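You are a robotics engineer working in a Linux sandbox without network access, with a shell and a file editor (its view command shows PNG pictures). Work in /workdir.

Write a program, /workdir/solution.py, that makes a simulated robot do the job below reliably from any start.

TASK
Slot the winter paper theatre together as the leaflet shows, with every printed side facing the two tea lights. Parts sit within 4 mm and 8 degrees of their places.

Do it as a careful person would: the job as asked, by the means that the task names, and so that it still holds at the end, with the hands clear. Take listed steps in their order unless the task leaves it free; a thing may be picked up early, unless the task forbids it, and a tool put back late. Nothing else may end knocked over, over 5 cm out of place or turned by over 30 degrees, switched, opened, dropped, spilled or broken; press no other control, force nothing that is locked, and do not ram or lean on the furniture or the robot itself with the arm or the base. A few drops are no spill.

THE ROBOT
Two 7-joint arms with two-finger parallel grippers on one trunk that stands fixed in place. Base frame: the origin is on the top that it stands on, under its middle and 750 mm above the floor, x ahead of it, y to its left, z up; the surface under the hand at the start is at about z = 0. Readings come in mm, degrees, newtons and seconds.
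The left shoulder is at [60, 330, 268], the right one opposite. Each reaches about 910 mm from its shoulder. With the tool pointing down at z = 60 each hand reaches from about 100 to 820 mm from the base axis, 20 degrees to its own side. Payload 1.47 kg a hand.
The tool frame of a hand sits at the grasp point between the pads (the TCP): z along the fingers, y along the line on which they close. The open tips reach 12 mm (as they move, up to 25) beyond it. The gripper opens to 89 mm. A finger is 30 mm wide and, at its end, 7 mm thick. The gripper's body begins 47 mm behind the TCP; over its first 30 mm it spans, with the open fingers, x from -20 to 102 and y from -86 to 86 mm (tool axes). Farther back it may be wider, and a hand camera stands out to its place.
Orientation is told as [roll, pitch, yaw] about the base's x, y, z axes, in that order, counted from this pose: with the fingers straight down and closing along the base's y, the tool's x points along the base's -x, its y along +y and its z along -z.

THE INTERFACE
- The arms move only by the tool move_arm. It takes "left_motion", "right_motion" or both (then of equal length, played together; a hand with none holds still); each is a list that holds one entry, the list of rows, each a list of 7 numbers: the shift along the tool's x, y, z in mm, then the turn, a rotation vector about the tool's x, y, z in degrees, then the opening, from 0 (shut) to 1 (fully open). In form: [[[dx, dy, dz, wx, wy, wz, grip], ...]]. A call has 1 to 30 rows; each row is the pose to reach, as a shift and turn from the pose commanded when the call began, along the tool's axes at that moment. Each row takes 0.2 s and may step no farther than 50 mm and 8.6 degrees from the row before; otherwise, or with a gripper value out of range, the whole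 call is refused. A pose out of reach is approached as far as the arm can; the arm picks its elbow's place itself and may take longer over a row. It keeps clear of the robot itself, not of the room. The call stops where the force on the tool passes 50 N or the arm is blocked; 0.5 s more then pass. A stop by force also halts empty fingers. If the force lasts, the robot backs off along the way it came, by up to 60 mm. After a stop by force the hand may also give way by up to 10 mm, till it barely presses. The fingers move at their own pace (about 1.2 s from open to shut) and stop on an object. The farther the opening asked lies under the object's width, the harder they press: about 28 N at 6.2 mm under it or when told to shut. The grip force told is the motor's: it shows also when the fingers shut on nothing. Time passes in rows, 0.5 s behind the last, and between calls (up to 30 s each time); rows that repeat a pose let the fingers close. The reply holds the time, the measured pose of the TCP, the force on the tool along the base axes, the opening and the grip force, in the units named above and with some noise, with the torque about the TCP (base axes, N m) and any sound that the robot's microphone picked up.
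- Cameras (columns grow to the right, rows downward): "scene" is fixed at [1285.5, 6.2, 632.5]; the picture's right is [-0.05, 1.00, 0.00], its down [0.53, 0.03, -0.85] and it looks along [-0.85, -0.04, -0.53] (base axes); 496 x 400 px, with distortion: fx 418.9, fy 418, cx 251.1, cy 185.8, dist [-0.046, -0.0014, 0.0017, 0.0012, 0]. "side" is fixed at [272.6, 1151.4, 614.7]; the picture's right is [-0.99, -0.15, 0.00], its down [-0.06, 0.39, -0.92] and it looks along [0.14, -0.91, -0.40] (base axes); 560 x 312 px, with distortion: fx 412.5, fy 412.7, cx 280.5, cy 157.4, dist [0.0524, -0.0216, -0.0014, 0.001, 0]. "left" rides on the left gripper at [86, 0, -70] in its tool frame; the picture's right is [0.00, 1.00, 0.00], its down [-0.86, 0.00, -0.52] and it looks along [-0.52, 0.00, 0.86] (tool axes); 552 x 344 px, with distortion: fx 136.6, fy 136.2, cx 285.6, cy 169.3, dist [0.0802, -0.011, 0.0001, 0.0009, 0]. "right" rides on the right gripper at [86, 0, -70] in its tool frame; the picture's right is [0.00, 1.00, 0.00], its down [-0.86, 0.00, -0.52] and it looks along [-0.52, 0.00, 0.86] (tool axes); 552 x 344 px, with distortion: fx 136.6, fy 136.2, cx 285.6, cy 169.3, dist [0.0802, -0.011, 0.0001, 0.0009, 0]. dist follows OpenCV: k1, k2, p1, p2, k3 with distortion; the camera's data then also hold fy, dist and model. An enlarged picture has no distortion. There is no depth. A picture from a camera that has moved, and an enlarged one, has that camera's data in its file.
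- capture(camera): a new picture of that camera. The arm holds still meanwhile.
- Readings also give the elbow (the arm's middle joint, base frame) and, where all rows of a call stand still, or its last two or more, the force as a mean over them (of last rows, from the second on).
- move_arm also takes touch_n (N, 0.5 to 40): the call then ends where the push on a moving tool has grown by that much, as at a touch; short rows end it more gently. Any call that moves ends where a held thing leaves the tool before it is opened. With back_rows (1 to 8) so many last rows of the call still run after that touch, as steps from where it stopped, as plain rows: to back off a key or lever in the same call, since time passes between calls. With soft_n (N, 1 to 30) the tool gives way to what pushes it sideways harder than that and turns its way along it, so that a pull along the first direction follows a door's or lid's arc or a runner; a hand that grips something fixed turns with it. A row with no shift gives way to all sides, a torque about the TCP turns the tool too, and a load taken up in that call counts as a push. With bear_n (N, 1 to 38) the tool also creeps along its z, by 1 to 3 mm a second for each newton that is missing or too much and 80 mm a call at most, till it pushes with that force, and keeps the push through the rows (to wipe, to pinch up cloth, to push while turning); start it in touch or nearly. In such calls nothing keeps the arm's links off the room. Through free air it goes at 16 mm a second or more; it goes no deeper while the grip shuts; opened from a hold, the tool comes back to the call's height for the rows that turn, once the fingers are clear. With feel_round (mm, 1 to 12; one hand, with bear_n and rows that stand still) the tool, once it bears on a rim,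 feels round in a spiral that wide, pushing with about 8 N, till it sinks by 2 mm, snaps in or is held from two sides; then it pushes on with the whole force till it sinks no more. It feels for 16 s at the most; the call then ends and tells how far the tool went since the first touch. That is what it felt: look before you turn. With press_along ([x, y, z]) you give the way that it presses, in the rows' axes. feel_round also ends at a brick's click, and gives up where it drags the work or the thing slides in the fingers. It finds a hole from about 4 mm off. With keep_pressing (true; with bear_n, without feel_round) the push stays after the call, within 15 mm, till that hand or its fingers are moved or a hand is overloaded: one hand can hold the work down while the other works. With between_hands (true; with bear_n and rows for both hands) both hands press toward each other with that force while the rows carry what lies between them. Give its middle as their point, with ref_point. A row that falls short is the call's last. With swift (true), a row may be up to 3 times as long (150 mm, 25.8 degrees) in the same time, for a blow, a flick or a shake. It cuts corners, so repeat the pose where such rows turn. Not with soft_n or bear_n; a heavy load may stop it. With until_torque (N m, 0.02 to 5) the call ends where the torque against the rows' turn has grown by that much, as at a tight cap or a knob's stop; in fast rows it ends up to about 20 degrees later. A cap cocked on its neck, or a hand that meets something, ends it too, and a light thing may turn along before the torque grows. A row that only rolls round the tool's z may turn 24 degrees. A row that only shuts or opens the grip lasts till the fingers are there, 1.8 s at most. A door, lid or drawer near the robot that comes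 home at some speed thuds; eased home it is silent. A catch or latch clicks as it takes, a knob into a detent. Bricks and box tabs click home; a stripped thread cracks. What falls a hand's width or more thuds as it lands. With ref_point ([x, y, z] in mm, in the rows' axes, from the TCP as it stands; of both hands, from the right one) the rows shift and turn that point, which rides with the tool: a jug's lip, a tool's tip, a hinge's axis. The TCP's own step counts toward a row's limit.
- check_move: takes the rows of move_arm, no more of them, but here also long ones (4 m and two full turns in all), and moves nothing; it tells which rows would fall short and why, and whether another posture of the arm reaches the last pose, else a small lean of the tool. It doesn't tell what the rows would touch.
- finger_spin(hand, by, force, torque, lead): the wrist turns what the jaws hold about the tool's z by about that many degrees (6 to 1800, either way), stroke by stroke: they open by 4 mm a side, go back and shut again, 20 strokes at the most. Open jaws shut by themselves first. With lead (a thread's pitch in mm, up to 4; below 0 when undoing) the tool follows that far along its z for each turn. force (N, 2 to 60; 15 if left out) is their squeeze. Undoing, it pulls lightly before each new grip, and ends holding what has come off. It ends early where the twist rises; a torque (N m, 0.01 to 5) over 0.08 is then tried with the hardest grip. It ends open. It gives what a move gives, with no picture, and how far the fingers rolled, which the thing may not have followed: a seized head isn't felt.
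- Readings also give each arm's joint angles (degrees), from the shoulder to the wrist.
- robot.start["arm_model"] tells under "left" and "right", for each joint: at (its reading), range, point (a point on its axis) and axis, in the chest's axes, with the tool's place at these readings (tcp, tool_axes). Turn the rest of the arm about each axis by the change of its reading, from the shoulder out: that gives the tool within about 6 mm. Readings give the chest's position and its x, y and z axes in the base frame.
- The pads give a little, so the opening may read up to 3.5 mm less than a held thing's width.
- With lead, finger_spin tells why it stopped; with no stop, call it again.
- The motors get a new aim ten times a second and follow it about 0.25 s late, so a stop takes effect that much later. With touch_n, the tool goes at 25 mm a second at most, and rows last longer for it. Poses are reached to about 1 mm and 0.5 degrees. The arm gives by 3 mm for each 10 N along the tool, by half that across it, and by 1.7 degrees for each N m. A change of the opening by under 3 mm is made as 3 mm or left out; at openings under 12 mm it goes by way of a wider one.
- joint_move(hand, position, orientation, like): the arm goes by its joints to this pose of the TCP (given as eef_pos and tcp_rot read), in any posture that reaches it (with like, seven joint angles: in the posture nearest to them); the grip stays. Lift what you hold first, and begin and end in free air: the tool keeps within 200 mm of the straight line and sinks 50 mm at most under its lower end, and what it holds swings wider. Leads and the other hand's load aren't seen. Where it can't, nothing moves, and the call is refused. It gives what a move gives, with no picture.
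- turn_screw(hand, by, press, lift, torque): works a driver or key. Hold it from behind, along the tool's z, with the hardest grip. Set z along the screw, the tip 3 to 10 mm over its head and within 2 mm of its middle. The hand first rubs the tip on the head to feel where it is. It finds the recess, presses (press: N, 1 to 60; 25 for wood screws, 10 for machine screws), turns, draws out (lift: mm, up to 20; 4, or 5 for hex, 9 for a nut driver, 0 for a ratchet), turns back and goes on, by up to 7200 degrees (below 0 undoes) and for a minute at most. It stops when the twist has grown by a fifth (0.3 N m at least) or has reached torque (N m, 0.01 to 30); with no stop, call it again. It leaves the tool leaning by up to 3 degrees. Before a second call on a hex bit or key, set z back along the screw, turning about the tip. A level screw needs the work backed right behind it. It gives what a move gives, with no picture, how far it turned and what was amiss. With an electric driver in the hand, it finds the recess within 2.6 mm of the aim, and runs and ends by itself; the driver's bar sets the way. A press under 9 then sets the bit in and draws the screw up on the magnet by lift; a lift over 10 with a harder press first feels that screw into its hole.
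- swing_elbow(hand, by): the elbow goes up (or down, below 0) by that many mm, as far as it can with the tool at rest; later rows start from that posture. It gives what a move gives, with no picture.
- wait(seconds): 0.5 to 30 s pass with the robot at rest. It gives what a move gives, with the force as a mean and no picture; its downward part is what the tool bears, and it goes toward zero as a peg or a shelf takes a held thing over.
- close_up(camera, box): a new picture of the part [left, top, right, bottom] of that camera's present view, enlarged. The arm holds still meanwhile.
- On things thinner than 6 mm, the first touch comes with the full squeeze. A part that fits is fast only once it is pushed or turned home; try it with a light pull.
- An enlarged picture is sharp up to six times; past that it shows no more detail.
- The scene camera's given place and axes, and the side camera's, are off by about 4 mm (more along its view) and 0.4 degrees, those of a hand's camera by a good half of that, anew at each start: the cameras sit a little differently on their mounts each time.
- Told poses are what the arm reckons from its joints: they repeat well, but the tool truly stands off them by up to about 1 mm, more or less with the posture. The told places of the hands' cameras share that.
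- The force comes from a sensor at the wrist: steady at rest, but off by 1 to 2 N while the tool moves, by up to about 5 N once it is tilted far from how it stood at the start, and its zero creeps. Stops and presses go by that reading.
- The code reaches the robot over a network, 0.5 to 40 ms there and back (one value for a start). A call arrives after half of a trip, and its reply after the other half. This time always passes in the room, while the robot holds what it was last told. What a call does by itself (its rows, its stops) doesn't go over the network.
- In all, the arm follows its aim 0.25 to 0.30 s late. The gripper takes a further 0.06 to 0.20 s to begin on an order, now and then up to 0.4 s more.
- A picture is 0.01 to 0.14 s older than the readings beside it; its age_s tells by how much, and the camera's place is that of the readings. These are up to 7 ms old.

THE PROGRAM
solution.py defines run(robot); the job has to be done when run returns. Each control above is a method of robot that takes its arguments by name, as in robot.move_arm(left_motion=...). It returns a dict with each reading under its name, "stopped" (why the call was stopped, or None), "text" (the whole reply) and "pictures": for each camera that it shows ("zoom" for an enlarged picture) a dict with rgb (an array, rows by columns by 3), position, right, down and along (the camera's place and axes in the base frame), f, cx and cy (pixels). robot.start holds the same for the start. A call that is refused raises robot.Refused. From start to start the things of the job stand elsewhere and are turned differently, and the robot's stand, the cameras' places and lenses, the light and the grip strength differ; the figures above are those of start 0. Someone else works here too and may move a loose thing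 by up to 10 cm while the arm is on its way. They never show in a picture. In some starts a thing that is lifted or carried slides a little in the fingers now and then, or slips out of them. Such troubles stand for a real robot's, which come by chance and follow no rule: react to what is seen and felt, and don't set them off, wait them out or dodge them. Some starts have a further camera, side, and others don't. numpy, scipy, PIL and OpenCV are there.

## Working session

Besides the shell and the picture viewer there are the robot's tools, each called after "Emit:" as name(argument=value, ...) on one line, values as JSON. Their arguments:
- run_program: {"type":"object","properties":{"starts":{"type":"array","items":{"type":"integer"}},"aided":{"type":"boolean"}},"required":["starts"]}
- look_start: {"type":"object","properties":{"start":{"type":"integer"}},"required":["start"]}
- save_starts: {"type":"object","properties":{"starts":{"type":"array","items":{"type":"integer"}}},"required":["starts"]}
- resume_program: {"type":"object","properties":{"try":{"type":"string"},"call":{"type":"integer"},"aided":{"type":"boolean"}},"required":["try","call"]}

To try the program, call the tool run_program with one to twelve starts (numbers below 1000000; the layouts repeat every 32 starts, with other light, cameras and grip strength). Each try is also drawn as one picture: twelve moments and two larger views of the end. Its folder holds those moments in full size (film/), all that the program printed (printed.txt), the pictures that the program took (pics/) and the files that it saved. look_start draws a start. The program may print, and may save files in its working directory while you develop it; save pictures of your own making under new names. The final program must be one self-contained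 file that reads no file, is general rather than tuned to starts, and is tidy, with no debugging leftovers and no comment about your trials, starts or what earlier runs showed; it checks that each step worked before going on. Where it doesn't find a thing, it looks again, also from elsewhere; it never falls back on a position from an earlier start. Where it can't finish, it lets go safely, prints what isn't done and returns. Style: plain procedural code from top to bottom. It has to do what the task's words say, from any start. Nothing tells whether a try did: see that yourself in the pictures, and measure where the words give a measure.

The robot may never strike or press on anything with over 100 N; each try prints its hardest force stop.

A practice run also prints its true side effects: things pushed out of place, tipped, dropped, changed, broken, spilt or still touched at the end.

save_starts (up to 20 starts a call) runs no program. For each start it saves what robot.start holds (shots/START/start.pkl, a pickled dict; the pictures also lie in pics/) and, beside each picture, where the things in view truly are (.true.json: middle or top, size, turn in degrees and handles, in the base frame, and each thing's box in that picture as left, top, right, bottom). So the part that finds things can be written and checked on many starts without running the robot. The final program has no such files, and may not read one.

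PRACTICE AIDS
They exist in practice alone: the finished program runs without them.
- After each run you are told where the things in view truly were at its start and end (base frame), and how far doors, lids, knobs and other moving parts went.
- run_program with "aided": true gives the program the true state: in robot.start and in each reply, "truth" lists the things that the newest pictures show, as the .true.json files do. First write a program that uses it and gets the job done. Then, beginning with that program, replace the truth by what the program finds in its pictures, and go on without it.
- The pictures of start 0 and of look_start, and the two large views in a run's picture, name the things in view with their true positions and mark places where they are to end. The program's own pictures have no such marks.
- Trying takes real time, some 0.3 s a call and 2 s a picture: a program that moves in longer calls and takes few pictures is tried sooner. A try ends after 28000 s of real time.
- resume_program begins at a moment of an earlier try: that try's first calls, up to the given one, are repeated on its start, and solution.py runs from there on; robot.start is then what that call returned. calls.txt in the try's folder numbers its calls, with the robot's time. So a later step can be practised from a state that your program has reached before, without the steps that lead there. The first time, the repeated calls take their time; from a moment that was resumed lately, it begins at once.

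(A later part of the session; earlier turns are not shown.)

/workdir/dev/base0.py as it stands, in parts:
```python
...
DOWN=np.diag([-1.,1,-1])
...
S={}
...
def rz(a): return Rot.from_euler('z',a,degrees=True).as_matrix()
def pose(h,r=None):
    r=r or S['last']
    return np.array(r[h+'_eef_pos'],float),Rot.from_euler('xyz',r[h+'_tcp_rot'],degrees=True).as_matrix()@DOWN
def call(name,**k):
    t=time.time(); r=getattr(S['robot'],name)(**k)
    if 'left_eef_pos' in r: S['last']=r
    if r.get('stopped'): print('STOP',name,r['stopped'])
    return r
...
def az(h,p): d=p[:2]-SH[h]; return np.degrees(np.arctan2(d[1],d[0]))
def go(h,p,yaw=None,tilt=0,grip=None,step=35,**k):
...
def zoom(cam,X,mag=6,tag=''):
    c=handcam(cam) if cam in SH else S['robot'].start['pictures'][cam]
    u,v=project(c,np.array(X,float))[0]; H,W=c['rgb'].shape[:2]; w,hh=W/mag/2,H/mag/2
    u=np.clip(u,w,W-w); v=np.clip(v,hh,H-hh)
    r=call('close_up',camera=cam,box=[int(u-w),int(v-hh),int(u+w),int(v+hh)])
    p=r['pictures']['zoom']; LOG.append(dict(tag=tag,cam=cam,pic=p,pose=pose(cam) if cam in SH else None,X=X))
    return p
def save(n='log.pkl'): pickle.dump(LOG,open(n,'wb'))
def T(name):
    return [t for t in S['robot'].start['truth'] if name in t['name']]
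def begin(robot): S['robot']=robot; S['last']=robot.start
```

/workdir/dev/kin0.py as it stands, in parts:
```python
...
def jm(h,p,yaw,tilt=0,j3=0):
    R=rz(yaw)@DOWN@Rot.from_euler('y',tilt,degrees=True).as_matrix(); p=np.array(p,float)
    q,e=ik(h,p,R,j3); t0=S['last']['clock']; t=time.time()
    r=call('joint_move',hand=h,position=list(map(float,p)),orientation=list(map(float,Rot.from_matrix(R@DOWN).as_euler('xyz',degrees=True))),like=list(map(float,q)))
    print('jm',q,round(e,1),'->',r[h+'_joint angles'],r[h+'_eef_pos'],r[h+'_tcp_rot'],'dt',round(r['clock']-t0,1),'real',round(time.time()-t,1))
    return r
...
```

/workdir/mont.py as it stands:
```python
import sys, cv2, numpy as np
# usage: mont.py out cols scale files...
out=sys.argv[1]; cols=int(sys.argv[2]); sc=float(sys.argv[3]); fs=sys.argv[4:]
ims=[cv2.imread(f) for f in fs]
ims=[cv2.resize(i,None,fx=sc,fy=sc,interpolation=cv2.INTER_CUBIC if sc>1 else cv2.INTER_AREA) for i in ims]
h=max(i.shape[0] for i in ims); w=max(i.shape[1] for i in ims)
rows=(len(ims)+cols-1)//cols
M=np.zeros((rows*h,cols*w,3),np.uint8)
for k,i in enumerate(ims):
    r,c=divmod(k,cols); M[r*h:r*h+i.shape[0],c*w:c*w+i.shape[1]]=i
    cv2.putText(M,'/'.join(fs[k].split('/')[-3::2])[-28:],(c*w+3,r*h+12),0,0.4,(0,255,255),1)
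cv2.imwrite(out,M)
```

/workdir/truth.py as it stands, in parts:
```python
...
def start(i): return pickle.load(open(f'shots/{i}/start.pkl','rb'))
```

```bash
cd /workdir; d=$(ls -d runs/* | tail -1); echo $d; cat $d/printed.txt | cut -c1-260; ls $d/pics
```

```text
runs/007_start0
joints [24.2, 57.4, -40.0, 40.9, 33.1, 88.5, -62.1] elbow [318.9, -251.1, 391.9] fk err [ 0.14 -0.15  0.49] upper-axis to leaflet edge 71.0 at 90 edge pt rel shoulder: along 90.0 lat 14.0
clock: 51.3
left_eef_pos: [450.4, 350.1, 330.0]
left_tcp_rot: [-0.1, 0.0, 0.0]
left_wrist_force: [-0
joints [20.8, 55.2, -29.0, 41.4, 23.8, 86.7, -59.4] elbow [318.0, -258.9, 398.0] fk err [-0.02  0.18 -0.13] upper-axis to leaflet edge 75.3 at 90 edge pt rel shoulder: along 88.0 lat 16.0
STOP joint_move stopped (right hand): the arm was blocked (upper arm on something outside); the commanded pose is now the measured one
jm [   8.36   60.14    0.     22.92    0.01   96.89 -129.63] 0.3 -> [16.9, 56.8, -19.6, 34.7, 16.1, 90.6, -88.8] [737.5, -204.4, 214.6] [-0.5, -0.2, -85.4] dt 1.5 real 1.3
joints [16.9, 56.8, -19.6, 34.7, 16.1, 90.6, -88.8] elbow [326.0, -268.0, 387.1] fk err [-0.05  0.13 -0.19] upper-axis to leaflet edge 74.1 at 90 edge pt rel shoulder: along 91.0 lat 20.0
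STOP move_arm stopped in row 1 (right hand): the arm was blocked (upper arm on something outside); the commanded pose is now the measured one
joints [16.8, 57.0, -19.9, 33.9, 16.2, 90.7, -88.6] elbow [326.0, -268.1, 386.2] fk err [ 0.26  0.08 -0.6 ] upper-axis to leaflet edge 73.9 at 90 edge pt rel shoulder: along 91.0 lat 21.0
STOP move_arm stopped in row 2 (right hand): the arm was blocked (upper arm on something outside); the commanded pose is now the measured one
joints [16.7, 56.5, -19.6, 34.6, 15.9, 89.6, -88.8] elbow [325.1, -269.2, 387.9] fk err [-0.04  0.35 -0.55] upper-axis to leaflet edge 74.6 at 90 edge pt rel shoulder: along 90.0 lat 21.0
STOP move_arm stopped in row 3 (right hand): the arm was blocked (upper arm on something outside); the commanded pose is now the measured one
joints [16.3, 57.3, -18.6, 36.7, 15.3, 86.3, -89.2] elbow [327.0, -269.0, 385.0] fk err [ 0.24 -0.32 -1.07] upper-axis to leaflet edge 73.6 at 90 edge pt rel shoulder: along 91.0 lat 22.0
STOP move_arm stopped in row 1 (right hand): the arm was blocked (upper arm on something outside); the commanded pose is now the measured one
jm [ 31.54   7.84   0.   102.16   0.01  70.01  11.53] 0.0 -> [33.4, 7.9, -1.9, 102.2, 0.2, 70.0, 11.4] [499.9, -59.9, 259.6] [0.1, 0.0, -160.0] dt 2.7 real 1.8
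jm [ 35.69  15.8    0.   119.48   0.01  44.72  11.68] 0.0 -> [35.0, 16.0, 0.8, 119.2, -0.4, 45.2, 12.1] [467.6, -36.6, 100.0] [0.1, -0.3, -156.1] dt 1.3 real 0.8
  err [ 0.2 -0.5 -0.2] [ 0.35 -0.28 -0.1 ]
  err [ 0.2 -0.6 -0.2] [-0.21  0.23  0.4 ]
  err [0.4 0.6 0.8] [-0.19 -0.3  -0.1 ]
  wait [467.5, -37.1, 79.4] [-0.4, -0.1, -156.1]
  wait [467.5, -37.1, 79.4] [-0.4, -0.1, -156.1]
  wait [467.5, -37.1, 79.4] [-0.4, -0.1, -156.1]
  err [0.1 0.  0.4] [-0.19 -0.3  -0.1 ]
  err [0.5 0.3 0.2] [ 0.32  0.25 -0.1 ]
  err [-0.8 -0.3 -0.1] [-0.19 -0.31  0.4 ]
  wait [470.3, -37.3, 80.0] [0.1, -0.3, -156.1]
  wait [470.3, -37.2, 80.0] [0.1, -0.3, -156.1]
  wait [470.3, -37.2, 80.0] [0.1, -0.3, -156.1]
  err [ 0.2 -0.2 -0.4] [ 0.32  0.25 -0.1 ]
  err [ 0.2  0.6 -0.4] [-0.19 -0.3  -0.1 ]
  err [ 0.2 -0.3  0.6] [-0.19 -0.3  -0.1 ]
  wait [469.6, -36.0, 77.4] [-0.4, -0.1, -156.1]
  wait [469.6, -36.0, 77.4] [-0.4, -0.1, -156.1]
  wait [469.6, -36.0, 77.4] [-0.4, -0.1, -156.1]
jm [  3.91  -7.38   0.   113.15   0.    74.23 -16.1 ] 0.0 -> [4.2, -7.7, -0.4, 113.5, 0.0, 73.8, -16.1] [500.0, -300.3, 301.0] [0.1, 0.5, -160.1] dt 1.4 real 0.8
jm [ 25.03 -22.07   0.   143.86  20.5   66.69  60.45] 0.0 -> [24.8, -22.0, 0.2, 143.8, 20.5, 66.8, 60.3] [317.2, 134.1, 200.1] [0.0, -20.0, -135.1] dt 3.0 real 1.8
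46 45.9 0.6 [-0.5, 0.1, 3.1]
43 43.2 0.0 [0.4, -1.4, 2.7]
40 40.8 10.5 [1.6, -0.8, 3.6]
37 40.8 15.9 [0.2, -2.1, 4.8]
Traceback (most recent call last):
  File "solution.py", line 114, in run
    zoom('scene',tip,6); zoom('left',tip,3)
    ~~~~^^^^^^^^^^^^^^^
  File "solution.py", line 52, in zoom
    c=handcam(cam) if cam in SH else S['robot'].start['pictures'][cam]
                                     ~~~~~~~~~~~~~~~~~~~~~~~~~~~~^^^^^
KeyError: 'scene'
038_scene.json
038_scene.png
039_side.json
039_side.png
046_scene.json
046_scene.png
047_side.json
047_side.png
```

```bash
cd /workdir
cat dev/base0.py dev/kin0.py - > solution.py <<'EOF'
def run(robot):
    begin(robot); S['model']=robot.start['arm_model']
    h='right'
    jm(h,[468,-37,150],204)
    def step(*rows,**k):
        p0,R0=pose(h); r=call('move_arm',right_motion=[[list(x)+[1] for x in rows]],**k); p,R=pose(h)
        print(rows[-1],len(rows),'->',R0.T@(p-p0),Rot.from_matrix(R0.T@R).as_rotvec(degrees=True))
    for d in (0,0,0.2,0.2,0.2,0.4,0.4,0.7,-0.7,1.3,-1.3,5.3,-5.0,5.3,-5.0,5.5,-5.2): step((0,d,0,0,0,0))
    for d in (0.1,0.1,0.1,0.2,0.3,0.7,-0.7,3.2,-3.0,3.2,-3.0): step((0,0,0,0,0,d))
    for d in (0.3,0.3,0.3,-0.6): step((0,3,0,0,0,0),(0,d,0,0,0,0))
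    for d in (0.3,0.3,-0.6): step((0,d,-5,d/2,0,d/2)); step((0,0,5,0,0,0))
    for d in (0.3,0.3,-0.6): step((0,d,2,0,0,0),(0,d,4,0,0,0),touch_n=5)
    jm('right',[500,-300,300],200)
    h='left'
    jm(h,[317,134,200],225,-20); S['leftg']=0.7
    go(h,[317,134,200],225,-20)
    R=pose(h)[1]; tip=np.array([317,134,24.]); p=tip-21*R[:,2]
    go(h,p+[0,0,40],225,-20); go(h,p,225,-20,step=10)
    for w in (46,42,38):
        S['leftg']=w/88.8; r=call('move_arm',left_motion=[[[0,0,0,0,0,0,w/88.8]]*4]); print(w,r['left_grip_width'],r['left_finger_force'],r['left_wrist_force'])
    zoom('scene',tip,6); zoom('left',tip,3)
    r=go(h,p+[0,0,20],225,-20,step=4); r=go(h,p+[0,0,120],225,-20); print(r['left_grip_width'],r['left_finger_force'])
    zoom('scene',tip+[0,0,120],6); zoom('left',tip+[0,0,120],3); call('wait',seconds=5)
    go(h,p+[0,0,16],225,-20); r=go(h,p,225,-20,step=2,touch_n=5); print(pose(h)[0]-p)
    S['leftg']=0.7; call('move_arm',left_motion=[[[0,0,0,0,0,0,0.7]]*4]); go(h,p+[0,0,120],225,-20)
EOF
```

```text
(no output)
```

Emit:
run_program(starts=[0])

```text
start 0: the program ran to its end; ended at 67 s after 61 calls; force stops 0; side effects: none; picture: runs/008_start0/film.png
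truly, at the start (base frame, mm): theatre stage middle [468.0, -37.0, 9.0], turned 24.0 degrees; curtain panel middle [703.0, -288.0, 61.0], turned 138.0 degrees; icicle panel middle [759.0, -227.0, 61.0], turned 138.0 degrees; forest panel middle [678.0, -316.0, 61.0], turned 138.0 degrees; hill panel middle [732.0, -257.0, 61.0], turned 138.0 degrees; night sky panel middle [651.0, -345.0, 61.0], turned 138.0 degrees; card cottage middle [257.0, 116.0, 37.0], turned 135.0 degrees; card deer middle [209.0, 164.0, 34.0], turned 135.0 degrees; card fox middle [269.0, 182.0, 29.0], turned 135.0 degrees; card snowman middle [226.0, 226.0, 34.0], turned 135.0 degrees; card sleigh middle [317.0, 134.0, 23.0], turned 135.0 degrees; notched comb middle [618.0, -207.0, 20.0], turned -132.0 degrees; battery tea light middle [360.0, 190.0, 23.0], turned 135.0 degrees; notched comb middle [591.0, -183.0, 20.0], turned -132.0 degrees; battery tea light middle [257.0, 313.0, 23.0], turned -90.0 degrees; star crest middle [194.0, 102.0, 28.0], turned 135.0 degrees
truly, at the end (base frame, mm): theatre stage middle [468.0, -37.0, 9.0], turned 24.0 degrees; curtain panel middle [703.0, -288.0, 61.0], turned 138.0 degrees; icicle panel middle [759.0, -227.0, 61.0], turned 138.0 degrees; forest panel middle [678.0, -316.0, 61.0], turned 138.0 degrees; hill panel middle [732.0, -257.0, 61.0], turned 138.0 degrees; night sky panel middle [651.0, -345.0, 61.0], turned 138.0 degrees; card cottage middle [258.0, 114.0, 37.0], turned 135.0 degrees; card deer middle [210.0, 162.0, 34.0], turned 135.0 degrees; card fox middle [270.0, 180.0, 29.0], turned 135.0 degrees; card snowman middle [227.0, 224.0, 34.0], turned 135.0 degrees; card sleigh middle [318.0, 131.0, 23.0], turned 135.0 degrees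; notched comb middle [618.0, -207.0, 20.0], turned -132.0 degrees; battery tea light middle [361.0, 188.0, 23.0], turned 135.0 degrees; notched comb middle [591.0, -183.0, 20.0], turned -132.0 degrees; battery tea light middle [258.0, 312.0, 23.0], turned -90.0 degrees; star crest middle [194.0, 100.0, 28.0], turned 135.0 degrees
0) 1 -> [-0.49  1.09  0.2 ] [0. 0. 0.]
(0, 0.4, 0, 0, 0, 0) 1 -> [-0.05 -0.13  0.  ] [0. 0. 0.]
(0, 0.7, 0, 0, 0, 0) 1 -> [ 0.45  1.19 -0.1 ] [0. 0. 0.]
(0, -0.7, 0, 0, 0, 0) 1 -> [-0.24 -1.42  0.3 ] [0. 0. 0.]
(0, 1.3, 0, 0, 0, 0) 1 -> [-0.06  1.84  0.  ] [0. 0. 0.]
(0, -1.3, 0, 0, 0, 0) 1 -> [ 0.5  -0.87 -0.1 ] [0. 0. 0.]
(0, 5.3, 0, 0, 0, 0) 1 -> [-0.47  4.94  0.  ] [0. 0. 0.]
(0, -5.0, 0, 0, 0, 0) 1 -> [-0.06 -4.74  0.2 ] [0. 0. 0.]
(0, 5.3, 0, 0, 0, 0) 1 -> [ 0.57  5.08 -0.1 ] [0. 0. 0.]
(0, -5.0, 0, 0, 0, 0) 1 -> [-0.78 -4.85  0.1 ] [0. 0. 0.]
(0, 5.5, 0, 0, 0, 0) 1 -> [0.67 5.34 0.  ] [0. 0. 0.]
(0, -5.2, 0, 0, 0, 0) 1 -> [-0.7  -5.03  0.  ] [0. 0. 0.]
(0, 0, 0, 0, 0, 0.1) 1 -> [0.18 0.08 0.  ] [0. 0. 0.]
(0, 0, 0, 0, 0, 0.1) 1 -> [0.  0.  0.1] [0.  0.  0.5]
(0, 0, 0, 0, 0, 0.1) 1 -> [0. 0. 0.] [0. 0. 0.]
(0, 0, 0, 0, 0, 0.2) 1 -> [0. 0. 0.] [0. 0. 0.]
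(0, 0, 0, 0, 0, 0.3) 1 -> [0. 0. 0.] [0.  0.  0.5]
(0, 0, 0, 0, 0, 0.7) 1 -> [0. 0. 0.] [0.  0.  0.5]
(0, 0, 0, 0, 0, -0.7) 1 -> [ 0.13 -0.05 -0.9 ] [ 0.   0.  -0.5]
(0, 0, 0, 0, 0, 3.2) 1 -> [ 0.09  0.04 -0.1 ] [0.  0.  3.1]
(0, 0, 0, 0, 0, -3.0) 1 -> [0.  0.  0.1] [ 0.   0.  -2.9]
(0, 0, 0, 0, 0, 3.2) 1 -> [0.  0.  0.1] [0.  0.  3.2]
(0, 0, 0, 0, 0, -3.0) 1 -> [0. 0. 0.] [ 0.   0.  -2.9]
(0, 0.3, 0, 0, 0, 0) 2 -> [0.09 0.04 0.1 ] [ 0.   0.1 -0. ]
(0, 0.3, 0, 0, 0, 0) 2 -> [0.09 0.04 0.2 ] [-0.  -0.1  0. ]
(0, 0.3, 0, 0, 0, 0) 2 -> [-0.23  0.55  0.1 ] [0. 0. 0.]
(0, -0.6, 0, 0, 0, 0) 2 -> [ 0.09 -0.72  0.4 ] [0.  0.  0.1]
(0, 0.3, -5, 0.15, 0, 0.15) 1 -> [ 0.   1.3 -5.2] [ 0.   0.  -0.1]
(0, 0, 5, 0, 0, 0) 1 -> [-0.38 -0.92  4.5 ] [ 0.   0.1 -0. ]
(0, 0.3, -5, 0.15, 0, 0.15) 1 -> [ 0.26  0.43 -4.2 ] [-0.  -0.1  0. ]
(0, 0, 5, 0, 0, 0) 1 -> [0.59 0.14 4.3 ] [ 0.   0.1 -0. ]
(0, -0.6, -5, -0.3, 0, -0.3) 1 -> [-0.5  -0.86 -4.8 ] [-0.  -0.1  0. ]
(0, 0, 5, 0, 0, 0) 1 -> [ 0.35 -0.07  5.2 ] [0. 0. 0.]
(0, 0.3, 4, 0, 0, 0) 2 -> [0.09 1.34 3.9 ] [0. 0. 0.]
(0, 0.3, 4, 0, 0, 0) 2 -> [-0.51 -0.32  3.5 ] [0. 0. 0.]
(0, -0.6, 4, 0, 0, 0) 2 -> [-0.01 -1.52  4.4 ] [0. 0. 0.]
jm [  3.91  -7.38   0.   113.15   0.    74.23 -16.1 ] 0.0 -> [4.8, -7.3, -0.7, 113.1, -0.1, 74.2, -15.9] [500.5, -299.0, 299.9] [0.0, 0.1, -159.9] dt 2.2 real 1.4
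jm [ 25.03 -22.07   0.   143.86  20.5   66.69  60.45] 0.0 -> [24.5, -22.4, 0.6, 144.1, 20.6, 66.6, 60.3] [316.8, 134.5, 200.2] [0.2, -19.8, -135.1] dt 4.7 real 3.1
46 45.9 0.1 [0.0, -0.1, 0.3]
42 42.1 0.0 [0.0, -0.4, 0.1]
38 40.0 15.0 [-0.2, -0.2, 0.6]
40.0 15.1
[-0.28 -0.58  0.39]
```

```bash
cd /workdir; d=$(ls -d runs/* | tail -1); echo $d; head -30 $d/printed.txt | cut -c1-260; python3 mont.py v/a.png 4 0.8 $d/pics/*zoom.png
```

```text
runs/008_start0
jm [ 35.69  11.15   0.   116.62   0.01  52.23  11.68] 0.0 -> [36.3, 11.1, -0.6, 116.7, 0.2, 52.2, 11.4] [468.1, -36.7, 150.2] [0.0, 0.0, -155.9] dt 3.9 real 2.3
(0, 0, 0, 0, 0, 0) 1 -> [ 0.01  0.22 -0.1 ] [ 0.   0.  -0.1]
(0, 0, 0, 0, 0, 0) 1 -> [0. 0. 0.] [0. 0. 0.]
(0, 0.2, 0, 0, 0, 0) 1 -> [-0.09 -0.04  0.1 ] [0. 0. 0.]
(0, 0.2, 0, 0, 0, 0) 1 -> [0.09 0.04 0.  ] [0. 0. 0.]
(0, 0.2, 0, 0, 0, 0) 1 -> [0. 0. 0.] [0. 0. 0.]
(0, 0.4, 0, 0, 0, 0) 1 -> [-0.49  1.09  0.2 ] [0. 0. 0.]
(0, 0.4, 0, 0, 0, 0) 1 -> [-0.05 -0.13  0.  ] [0. 0. 0.]
(0, 0.7, 0, 0, 0, 0) 1 -> [ 0.45  1.19 -0.1 ] [0. 0. 0.]
(0, -0.7, 0, 0, 0, 0) 1 -> [-0.24 -1.42  0.3 ] [0. 0. 0.]
(0, 1.3, 0, 0, 0, 0) 1 -> [-0.06  1.84  0.  ] [0. 0. 0.]
(0, -1.3, 0, 0, 0, 0) 1 -> [ 0.5  -0.87 -0.1 ] [0. 0. 0.]
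(0, 5.3, 0, 0, 0, 0) 1 -> [-0.47  4.94  0.  ] [0. 0. 0.]
(0, -5.0, 0, 0, 0, 0) 1 -> [-0.06 -4.74  0.2 ] [0. 0. 0.]
(0, 5.3, 0, 0, 0, 0) 1 -> [ 0.57  5.08 -0.1 ] [0. 0. 0.]
(0, -5.0, 0, 0, 0, 0) 1 -> [-0.78 -4.85  0.1 ] [0. 0. 0.]
(0, 5.5, 0, 0, 0, 0) 1 -> [0.67 5.34 0.  ] [0. 0. 0.]
(0, -5.2, 0, 0, 0, 0) 1 -> [-0.7  -5.03  0.  ] [0. 0. 0.]
(0, 0, 0, 0, 0, 0.1) 1 -> [0.18 0.08 0.  ] [0. 0. 0.]
(0, 0, 0, 0, 0, 0.1) 1 -> [0.  0.  0.1] [0.  0.  0.5]
(0, 0, 0, 0, 0, 0.1) 1 -> [0. 0. 0.] [0. 0. 0.]
(0, 0, 0, 0, 0, 0.2) 1 -> [0. 0. 0.] [0. 0. 0.]
(0, 0, 0, 0, 0, 0.3) 1 -> [0. 0. 0.] [0.  0.  0.5]
(0, 0, 0, 0, 0, 0.7) 1 -> [0. 0. 0.] [0.  0.  0.5]
(0, 0, 0, 0, 0, -0.7) 1 -> [ 0.13 -0.05 -0.9 ] [ 0.   0.  -0.5]
(0, 0, 0, 0, 0, 3.2) 1 -> [ 0.09  0.04 -0.1 ] [0.  0.  3.1]
(0, 0, 0, 0, 0, -3.0) 1 -> [0.  0.  0.1] [ 0.   0.  -2.9]
(0, 0, 0, 0, 0, 3.2) 1 -> [0.  0.  0.1] [0.  0.  3.2]
(0, 0, 0, 0, 0, -3.0) 1 -> [0. 0. 0.] [ 0.   0.  -2.9]
(0, 0.3, 0, 0, 0, 0) 2 -> [0.09 0.04 0.1 ] [ 0.   0.1 -0. ]
```

View /workdir/v/a.png

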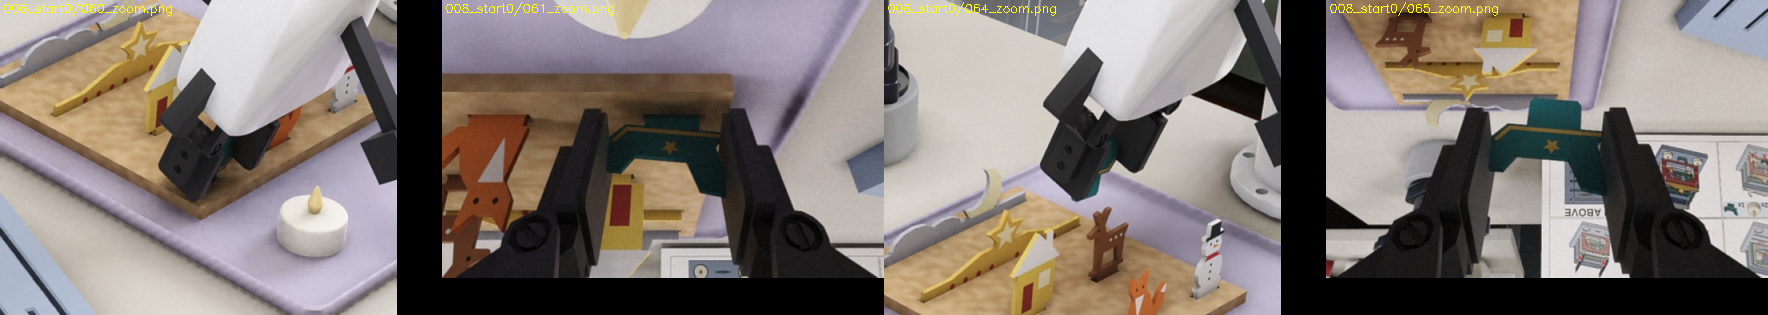

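```bash
cd /workdir
cat dev/base0.py dev/kin0.py - > solution.py <<'EOF'
def run(robot):
    begin(robot); S['model']=robot.start['arm_model']
    h='right'; rng=np.random.default_rng(0)
    for yaw in (180,215):
        jm(h,[468,-37,150],yaw)
        C=np.array([468,-37,150.]); R0=rz(yaw)@DOWN
        def to(pts,**k):
            nonlocal C
            r=call('move_arm',right_motion=[[[*map(float,R0.T@(np.array(p)-C)),0,0,0,1] for p in pts]],**k); C=np.array(pts[-1])
            print(len(pts),k,C,'err',pose(h)[0]-C,r['right_tcp_rot'])
        for i in range(4):
            t=np.array([468,-37,150.])+rng.uniform(-8,8,3); to([t])
            to([t]*3)
            to([t-[0,0,3]]); to([t-[0,0,6]])
            to([t-[0,0,6+j] for j in range(1,6)],touch_n=5)
            to([t-[0,0,11+.4*j] for j in range(1,6)])
EOF
```

```text
(no output)
```

Emit:
run_program(starts=[0])

```text
start 0: the program ran to its end; ended at 58 s after 50 calls; force stops 0; side effects: none; picture: runs/009_start0/film.png
truly, at the start (base frame, mm): theatre stage middle [468.0, -37.0, 9.0], turned 24.0 degrees; curtain panel middle [703.0, -288.0, 61.0], turned 138.0 degrees; icicle panel middle [759.0, -227.0, 61.0], turned 138.0 degrees; forest panel middle [678.0, -316.0, 61.0], turned 138.0 degrees; hill panel middle [732.0, -257.0, 61.0], turned 138.0 degrees; night sky panel middle [651.0, -345.0, 61.0], turned 138.0 degrees; card cottage middle [257.0, 116.0, 37.0], turned 135.0 degrees; card deer middle [209.0, 164.0, 34.0], turned 135.0 degrees; card fox middle [269.0, 182.0, 29.0], turned 135.0 degrees; card snowman middle [226.0, 226.0, 34.0], turned 135.0 degrees; card sleigh middle [317.0, 134.0, 23.0], turned 135.0 degrees; notched comb middle [618.0, -207.0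, 20.0], turned -132.0 degrees; battery tea light middle [360.0, 190.0, 23.0], turned 135.0 degrees; notched comb middle [591.0, -183.0, 20.0], turned -132.0 degrees; battery tea light middle [257.0, 313.0, 23.0], turned -90.0 degrees; star crest middle [194.0, 102.0, 28.0], turned 135.0 degrees
truly, at the end (base frame, mm): theatre stage middle [468.0, -37.0, 9.0], turned 24.0 degrees; curtain panel middle [703.0, -288.0, 61.0], turned 138.0 degrees; icicle panel middle [759.0, -227.0, 61.0], turned 138.0 degrees; forest panel middle [678.0, -316.0, 61.0], turned 138.0 degrees; hill panel middle [732.0, -257.0, 61.0], turned 138.0 degrees; night sky panel middle [651.0, -345.0, 61.0], turned 138.0 degrees; card cottage middle [257.0, 116.0, 37.0], turned 135.0 degrees; card deer middle [209.0, 164.0, 34.0], turned 135.0 degrees; card fox middle [269.0, 182.0, 29.0], turned 135.0 degrees; card snowman middle [226.0, 226.0, 34.0], turned 135.0 degrees; card sleigh middle [317.0, 134.0, 23.0], turned 135.0 degrees; notched comb middle [618.0, -207.0, 20.0], turned -132.0 degrees; battery tea light middle [360.0, 190.0, 23.0], turned 135.0 degrees; notched comb middle [591.0, -183.0, 20.0], turned -132.0 degrees; battery tea light middle [257.0, 313.0, 23.0], turned -90.0 degrees; star crest middle [194.0, 102.0, 28.0], turned 135.0 degrees
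, 179.9]
5 {'touch_n': 5} [469.71 -33.33 139.7 ] err [ 0.19 -0.07  0.  ] [0.0, 0.0, 179.9]
5 {} [469.71 -33.33 137.7 ] err [-0.01 -0.37 -0.3 ] [0.0, 0.0, 179.9]
1 {} [474.96 -31.95 142.04] err [ 0.24 -0.05 -0.24] [0.0, 0.0, 179.9]
3 {} [474.96 -31.95 142.04] err [ 0.14 -0.05 -0.24] [0.0, 0.0, 179.9]
1 {} [474.96 -31.95 139.04] err [ 0.24  0.05 -0.64] [0.0, -0.1, 179.9]
1 {} [474.96 -31.95 136.04] err [ 0.24 -0.05 -0.04] [0.0, 0.0, 179.9]
5 {'touch_n': 5} [474.96 -31.95 131.04] err [0.34 0.35 0.26] [0.0, 0.0, 179.9]
5 {} [474.96 -31.95 129.04] err [ 0.14 -0.15 -0.24] [0.0, 0.0, 179.9]
jm [ 35.69  11.15   0.   116.62   0.01  52.23   0.68] 0.0 -> [34.6, 11.1, 1.1, 116.8, -0.3, 51.9, 0.6] [468.3, -37.3, 149.8] [0.0, 0.2, -144.7] dt 1.4 real 1.1
1 {} [473.72 -44.46 153.67] err [ 0.38 -0.24  0.23] [0.0, 0.2, -144.9]
3 {} [473.72 -44.46 153.67] err [0.18 0.06 0.03] [0.0, 0.2, -144.9]
1 {} [473.72 -44.46 150.67] err [-0.22 -0.14 -0.27] [0.0, 0.2, -144.9]
1 {} [473.72 -44.46 147.67] err [-0.02 -0.14  0.03] [0.0, 0.2, -144.9]
5 {'touch_n': 5} [473.72 -44.46 142.67] err [-0.02 -0.34  0.23] [0.0, 0.1, -144.9]
5 {} [473.72 -44.46 140.67] err [ 0.08 -0.34  0.23] [0.0, 0.2, -144.9]
1 {} [462.81 -31.19 150.66] err [-0.31 -0.21  0.34] [0.1, 0.1, -145.0]
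3 {} [462.81 -31.19 150.66] err [-0.31 -0.21  0.24] [0.0, 0.1, -145.0]
1 {} [462.81 -31.19 147.66] err [-0.11 -0.11  0.14] [0.0, 0.1, -145.0]
1 {} [462.81 -31.19 144.66] err [-0.01 -0.11 -0.06] [0.0, 0.1, -145.0]
5 {'touch_n': 5} [462.81 -31.19 139.66] err [-0.31 -0.21  0.14] [0.0, 0.1, -145.0]
5 {} [462.81 -31.19 137.66] err [-0.41 -0.11 -0.16] [0.0, 0.1, -145.0]
1 {} [464.8  -38.24 142.45] err [-0.1   0.04 -0.25] [0.0, 0.0, -145.0]
3 {} [464.8  -38.24 142.45] err [ 0.2   0.14 -0.05] [0.0, 0.1, -145.0]
1 {} [464.8  -38.24 139.45] err [ 0.1   0.04 -0.15] [0.0, 0.1, -145.0]
1 {} [464.8  -38.24 136.45] err [ 0.2   0.14 -0.55] [0.0, 0.1, -145.0]
5 {'touch_n': 5} [464.8  -38.24 131.45] err [ 0.1   0.24 -0.25] [0.0, 0.0, -145.0]
5 {} [464.8  -38.24 129.45] err [ 0.2   0.14 -0.15] [0.0, 0.1, -145.0]
1 {} [461.99 -34.27 152.36] err [-0.29 -0.13 -0.16] [0.1, 0.1, -145.0]
3 {} [461.99 -34.27 152.36] err [-0.09 -0.03 -0.26] [0.0, 0.1, -145.0]
1 {} [461.99 -34.27 149.36] err [ 0.11 -0.13 -0.66] [0.0, 0.1, -145.0]
1 {} [461.99 -34.27 146.36] err [-0.09 -0.03  0.14] [0.0, 0.1, -145.0]
5 {'touch_n': 5} [461.99 -34.27 141.36] err [-0.09 -0.13  0.14] [0.0, 0.1, -145.0]
5 {} [461.99 -34.27 139.36] err [-0.09 -0.13  0.14] [0.0, 0.1, -145.0]
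```

```bash
cd /workdir; d=$(ls -d runs/* | tail -1); head -26 $d/printed.txt | cut -c1-160
```

```text
jm [ 35.68  11.15   0.   116.62   0.01  52.23  35.67] 0.0 -> [39.0, 11.1, -3.5, 116.7, 0.9, 52.2, 35.1] [468.1, -36.9, 150.1] [-0.1, 0.0, 179.8] dt 4.3 real 3.3
1 {} [470.19 -40.68 142.66] err [ 0.41 -0.52  0.04] [0.0, 0.0, 179.9]
3 {} [470.19 -40.68 142.66] err [ 0.51 -0.62  0.04] [0.0, 0.0, 179.9]
1 {} [470.19 -40.68 139.66] err [ 0.21 -0.42 -0.36] [0.0, 0.0, 179.9]
1 {} [470.19 -40.68 136.66] err [ 0.21 -0.62 -0.26] [0.0, 0.0, 179.9]
5 {'touch_n': 5} [470.19 -40.68 131.66] err [ 0.31 -0.52  0.24] [0.0, -0.1, 179.9]
5 {} [470.19 -40.68 129.66] err [ 0.11 -0.52  0.14] [0.0, 0.0, 179.9]
1 {} [460.26 -31.99 156.6 ] err [-0.36 -0.41 -0.4 ] [0.0, 0.0, 179.9]
3 {} [460.26 -31.99 156.6 ] err [-0.36 -0.11 -0.  ] [0.0, 0.0, 179.9]
1 {} [460.26 -31.99 153.6 ] err [-0.56 -0.01 -0.1 ] [0.0, 0.0, 179.9]
1 {} [460.26 -31.99 150.6 ] err [ 0.04  0.29 -0.3 ] [0.0, 0.0, 179.9]
5 {'touch_n': 5} [460.26 -31.99 145.6 ] err [0.04 0.29 0.1 ] [0.0, 0.0, 179.9]
5 {} [460.26 -31.99 143.6 ] err [-0.06  0.09 -0.5 ] [0.0, 0.0, 179.9]
1 {} [469.71 -33.33 150.7 ] err [ 0.29 -0.17  0.1 ] [-0.1, 0.0, 179.9]
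3 {} [469.71 -33.33 150.7 ] err [ 0.09 -0.07  0.  ] [0.0, 0.0, 179.9]
1 {} [469.71 -33.33 147.7 ] err [-0.11  0.13 -0.3 ] [0.0, 0.0, 179.9]
1 {} [469.71 -33.33 144.7 ] err [ 0.09 -0.07 -0.3 ] [0.0, -0.1, 179.9]
5 {'touch_n': 5} [469.71 -33.33 139.7 ] err [ 0.19 -0.07  0.  ] [0.0, 0.0, 179.9]
5 {} [469.71 -33.33 137.7 ] err [-0.01 -0.37 -0.3 ] [0.0, 0.0, 179.9]
1 {} [474.96 -31.95 142.04] err [ 0.24 -0.05 -0.24] [0.0, 0.0, 179.9]
3 {} [474.96 -31.95 142.04] err [ 0.14 -0.05 -0.24] [0.0, 0.0, 179.9]
1 {} [474.96 -31.95 139.04] err [ 0.24  0.05 -0.64] [0.0, -0.1, 179.9]
1 {} [474.96 -31.95 136.04] err [ 0.24 -0.05 -0.04] [0.0, 0.0, 179.9]
5 {'touch_n': 5} [474.96 -31.95 131.04] err [0.34 0.35 0.26] [0.0, 0.0, 179.9]
5 {} [474.96 -31.95 129.04] err [ 0.14 -0.15 -0.24] [0.0, 0.0, 179.9]
jm [ 35.69  11.15   0.   116.62   0.01  52.23   0.68] 0.0 -> [34.6, 11.1, 1.1, 116.8, -0.3, 51.9, 0.6] [468.3, -37.3, 149.8] [0.0, 0.2, -144.7] dt 1.4 real 1.1
```

```bash
cd /workdir
cat dev/base0.py dev/kin0.py - > solution.py <<'EOF'
def aim(h,X,yaw,dist,tilt=0,off=(0,0,0)):
    R=rz(yaw)@DOWN@Rot.from_euler('y',tilt,degrees=True).as_matrix()
    cam=np.array(X)-dist*(R@[-0.5158,0,0.8568])+R@off
    return jm(h,cam-R@[86,0,-70],yaw,tilt)
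def run(robot):
    begin(robot); S['model']=robot.start['arm_model']
    st=T('stage')[0]; c=np.array(st['centre'])+[0,0,9]
    r=robot.close_up(camera='scene',box=[0,0,496,400]); print(r['text'],r['pictures']['zoom']['f'])
    jm('right',[360,-470,400],180); jm('left',[360,470,400],180)
    for h in('right','left'):
        a=az(h,c)
        for psi,off in((90,(0,0,0)),(180,(-30,50,0)),(270,(0,0,0)),(180,(0,-50,-50)),(135,(-40,0,40))):
            aim(h,c,a+psi,260,0,off); zoom(h,c,2.3,'cal')
        p,R=pose(h); zoom(h,p+R@[0,0,12],3,'open')
        S[h+'g']=0; call('move_arm',**{h+'_motion':[[[0,0,0,0,0,0,0]]*8]}); zoom(h,p+R@[0,0,12],6,'shut')
        if h=='right':
            cc=np.array(T('curtain')[0]['centre']); y=T('curtain')[0]['yaw']; F=rz(y)
            o=cc+F@[30,-2.5,0]; o[2]=15
            for yy in (y+180,y+90,y):
                aim(h,o,yy,400,10); zoom(h,o,2.6,'pan')
            o=cc+F@[135,-2.5,0]; o[2]=15
            for yy in (y+180,y+90):
                aim(h,o,yy,260); zoom(h,o,3,'comb')
            jm('right',[360,-470,400],180)
    cc=np.array(T('cottage')[0]['centre']); y=T('cottage')[0]['yaw']; F=rz(y)
    o=cc+F@[35,0,0]; o[2]=15
    for yy in (y,y+90,y+180):
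        aim(h,o,yy,330,10); zoom(h,o,2.4,'figtop'); zoom(h,o,4,'figtop')
    for t in ('cottage','deer','fox','snowman','sleigh','star'):
        X=np.array(T(t)[0]['centre'])
        aim(h,X,y+90,200,-22); zoom(h,X,6 if t!='star' else 4,t)
    X=X+F@[0,35,0]
    aim(h,X,y+90,220,-10); zoom(h,X,4,'moon')
    X=np.array(T('light')[0]['centre']); aim(h,X,y+90,200,-10); zoom(h,X,6,'light'); aim(h,X,y+90,200,15); zoom(h,X,6,'light')
    save()
EOF
```

```text
(no output)
```

Emit:
run_program(starts=[3], aided=true)

```text
start 3: the program ran to its end; ended at 74 s after 67 calls; force stops 0; side effects: none; picture: runs/010_start3/film.png
truly, at the start (base frame, mm): theatre stage middle [495.0, 4.0, 9.0], turned -96.0 degrees; curtain panel middle [540.0, -392.0, 61.0], turned 80.0 degrees; icicle panel middle [621.0, -406.0, 61.0], turned 80.0 degrees; forest panel middle [502.0, -385.0, 61.0], turned 80.0 degrees; hill panel middle [581.0, -399.0, 61.0], turned 80.0 degrees; night sky panel middle [463.0, -378.0, 61.0], turned 80.0 degrees; card cottage middle [515.0, 245.0, 37.0], turned 98.0 degrees; card deer middle [505.0, 313.0, 34.0], turned 98.0 degrees; card fox middle [563.0, 291.0, 29.0], turned 98.0 degrees; card snowman middle [554.0, 352.0, 34.0], turned 98.0 degrees; card sleigh middle [573.0, 225.0, 23.0], turned 98.0 degrees; notched comb middle [562.0, -277.0, 20.0], turned 170.0 degrees; battery tea light middle [475.0, 406.0, 23.0], turned -108.0 degrees; notched comb middle [568.0, -240.0, 20.0], turned 170.0 degrees; battery tea light middle [626.0, 269.0, 23.0], turned 155.0 degrees; star crest middle [455.0, 272.0, 28.0], turned 98.0 degrees
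truly, at the end (base frame, mm): theatre stage middle [495.0, 4.0, 9.0], turned -96.0 degrees; curtain panel middle [540.0, -392.0, 61.0], turned 80.0 degrees; icicle panel middle [621.0, -406.0, 61.0], turned 80.0 degrees; forest panel middle [502.0, -385.0, 61.0], turned 80.0 degrees; hill panel middle [581.0, -399.0, 61.0], turned 80.0 degrees; night sky panel middle [463.0, -378.0, 61.0], turned 80.0 degrees; card cottage middle [515.0, 245.0, 37.0], turned 98.0 degrees; card deer middle [505.0, 313.0, 34.0], turned 98.0 degrees; card fox middle [563.0, 291.0, 29.0], turned 98.0 degrees; card snowman middle [554.0, 352.0, 34.0], turned 98.0 degrees; card sleigh middle [573.0, 225.0, 23.0], turned 98.0 degrees; notched comb middle [562.0, -277.0, 20.0], turned 170.0 degrees; battery tea light middle [475.0, 406.0, 23.0], turned -108.0 degrees; notched comb middle [568.0, -240.0, 20.0], turned 170.0 degrees; battery tea light middle [626.0, 269.0, 23.0], turned 155.0 degrees; star crest middle [455.0, 272.0, 28.0], turned 98.0 degrees
01 59.72  5.1 ] 0.0 -> [44.1, 20.9, -2.4, 99.4, 1.1, 59.7, 4.4] [479.7, -47.3, 170.6] [0.0, 0.0, 143.1] dt 2.5 real 1.8
jm [ 31.8   17.39   0.   104.37  -0.01  58.25  84.95] 0.0 -> [32.1, 17.5, -0.4, 104.2, 0.1, 58.4, 85.0] [524.2, 42.7, 170.6] [-0.1, 0.0, -126.7] dt 2.4 real 1.6
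jm [32.03 24.54  0.   85.6  -0.01 69.87 -4.82] 0.0 -> [31.2, 24.6, 0.9, 85.6, -0.3, 69.8, -4.8] [563.3, 15.4, 220.0] [0.2, -0.1, 143.1] dt 2.6 real 1.7
jm [ 37.45  20.91   0.   106.31  -0.01  52.8  -44.4 ] 0.0 -> [35.9, 20.8, 1.7, 106.5, -0.7, 52.4, -44.0] [496.6, -4.3, 130.9] [-0.2, 0.3, 98.1] dt 1.6 real 1.1
jm [  7.64  -3.04   0.   119.57  11.    61.21 -79.47] 0.0 -> [14.9, -3.2, -7.2, 119.8, 10.6, 60.9, -79.3] [516.1, 234.5, 238.9] [-0.1, 10.1, 97.9] dt 1.6 real 1.2
jm [  5.98  -1.97   0.   120.11  -3.05  52.2   15.65] 0.0 -> [11.0, -1.9, -5.0, 120.1, -3.4, 52.0, 16.0] [556.3, 285.8, 238.9] [0.0, 10.1, -171.9] dt 2.8 real 1.7
jm [  5.32  -3.61   0.   119.13 -10.57  67.18 107.66] 0.0 -> [7.8, -3.4, -2.5, 118.8, -10.6, 67.5, 107.5] [503.9, 324.9, 239.1] [-0.3, 10.0, -82.2] dt 2.6 real 1.8
jm [ 6.27 31.69  0.   89.06  5.36 80.68 12.39] 0.0 -> [5.8, 31.7, 0.6, 89.2, 5.0, 80.5, 12.6] [568.3, 252.8, 124.2] [-0.1, -21.9, -172.0] dt 2.8 real 1.8
jm [-0.25 29.26  0.   93.35  2.94 79.23  6.64] 0.0 -> [1.1, 29.1, -1.7, 93.6, 3.6, 79.0, 6.2] [558.3, 321.3, 121.2] [-0.1, -21.9, -171.8] dt 1.1 real 0.7
jm [ 1.68 41.96  0.   73.5   3.61 86.28  8.75] 0.0 -> [2.3, 42.0, -0.8, 73.4, 4.0, 86.3, 8.6] [616.9, 298.4, 116.5] [-0.1, -21.9, -172.0] dt 1.2 real 0.8
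jm [-3.77 39.82  0.   76.2   1.58 85.94  3.81] 0.0 -> [-3.8, 39.8, 0.1, 76.3, 1.5, 85.7, 3.9] [607.5, 358.6, 121.4] [0.0, -21.9, -172.0] dt 1.0 real 0.6
jm [ 7.37 46.12  0.   67.5   5.7  87.69 14.06] 0.0 -> [7.4, 46.1, 0.2, 67.5, 5.4, 87.6, 14.2] [626.4, 231.5, 110.4] [-0.2, -21.9, -172.1] dt 1.0 real 0.7
jm [  4.18  20.85   0.   107.32   4.73  73.45   9.97] 0.0 -> [5.1, 20.7, -1.0, 107.6, 5.0, 73.2, 9.9] [508.1, 279.7, 115.6] [-0.1, -21.8, -171.8] dt 1.6 real 1.1
jm [  6.63   2.73   0.   127.56   2.92  59.44  12.94] 0.0 -> [7.1, 2.8, -0.4, 127.6, 3.1, 59.4, 12.9] [467.6, 273.5, 139.4] [0.1, -10.0, -171.9] dt 1.2 real 0.8
jm [-10.04  12.58   0.   118.47  -0.42  58.96  -1.79] 0.0 -> [-9.3, 12.7, -0.9, 118.3, 0.0, 59.1, -2.1] [509.1, 411.0, 119.3] [0.2, -10.2, -171.9] dt 1.3 real 0.9
jm [-10.54  -9.68   0.   151.56   1.66  23.16  -3.98] 0.0 -> [-9.4, -9.6, -1.1, 151.4, 1.3, 23.3, -3.6] [465.5, 404.4, 125.6] [0.1, 15.0, -171.9] dt 1.6 real 1.1
```

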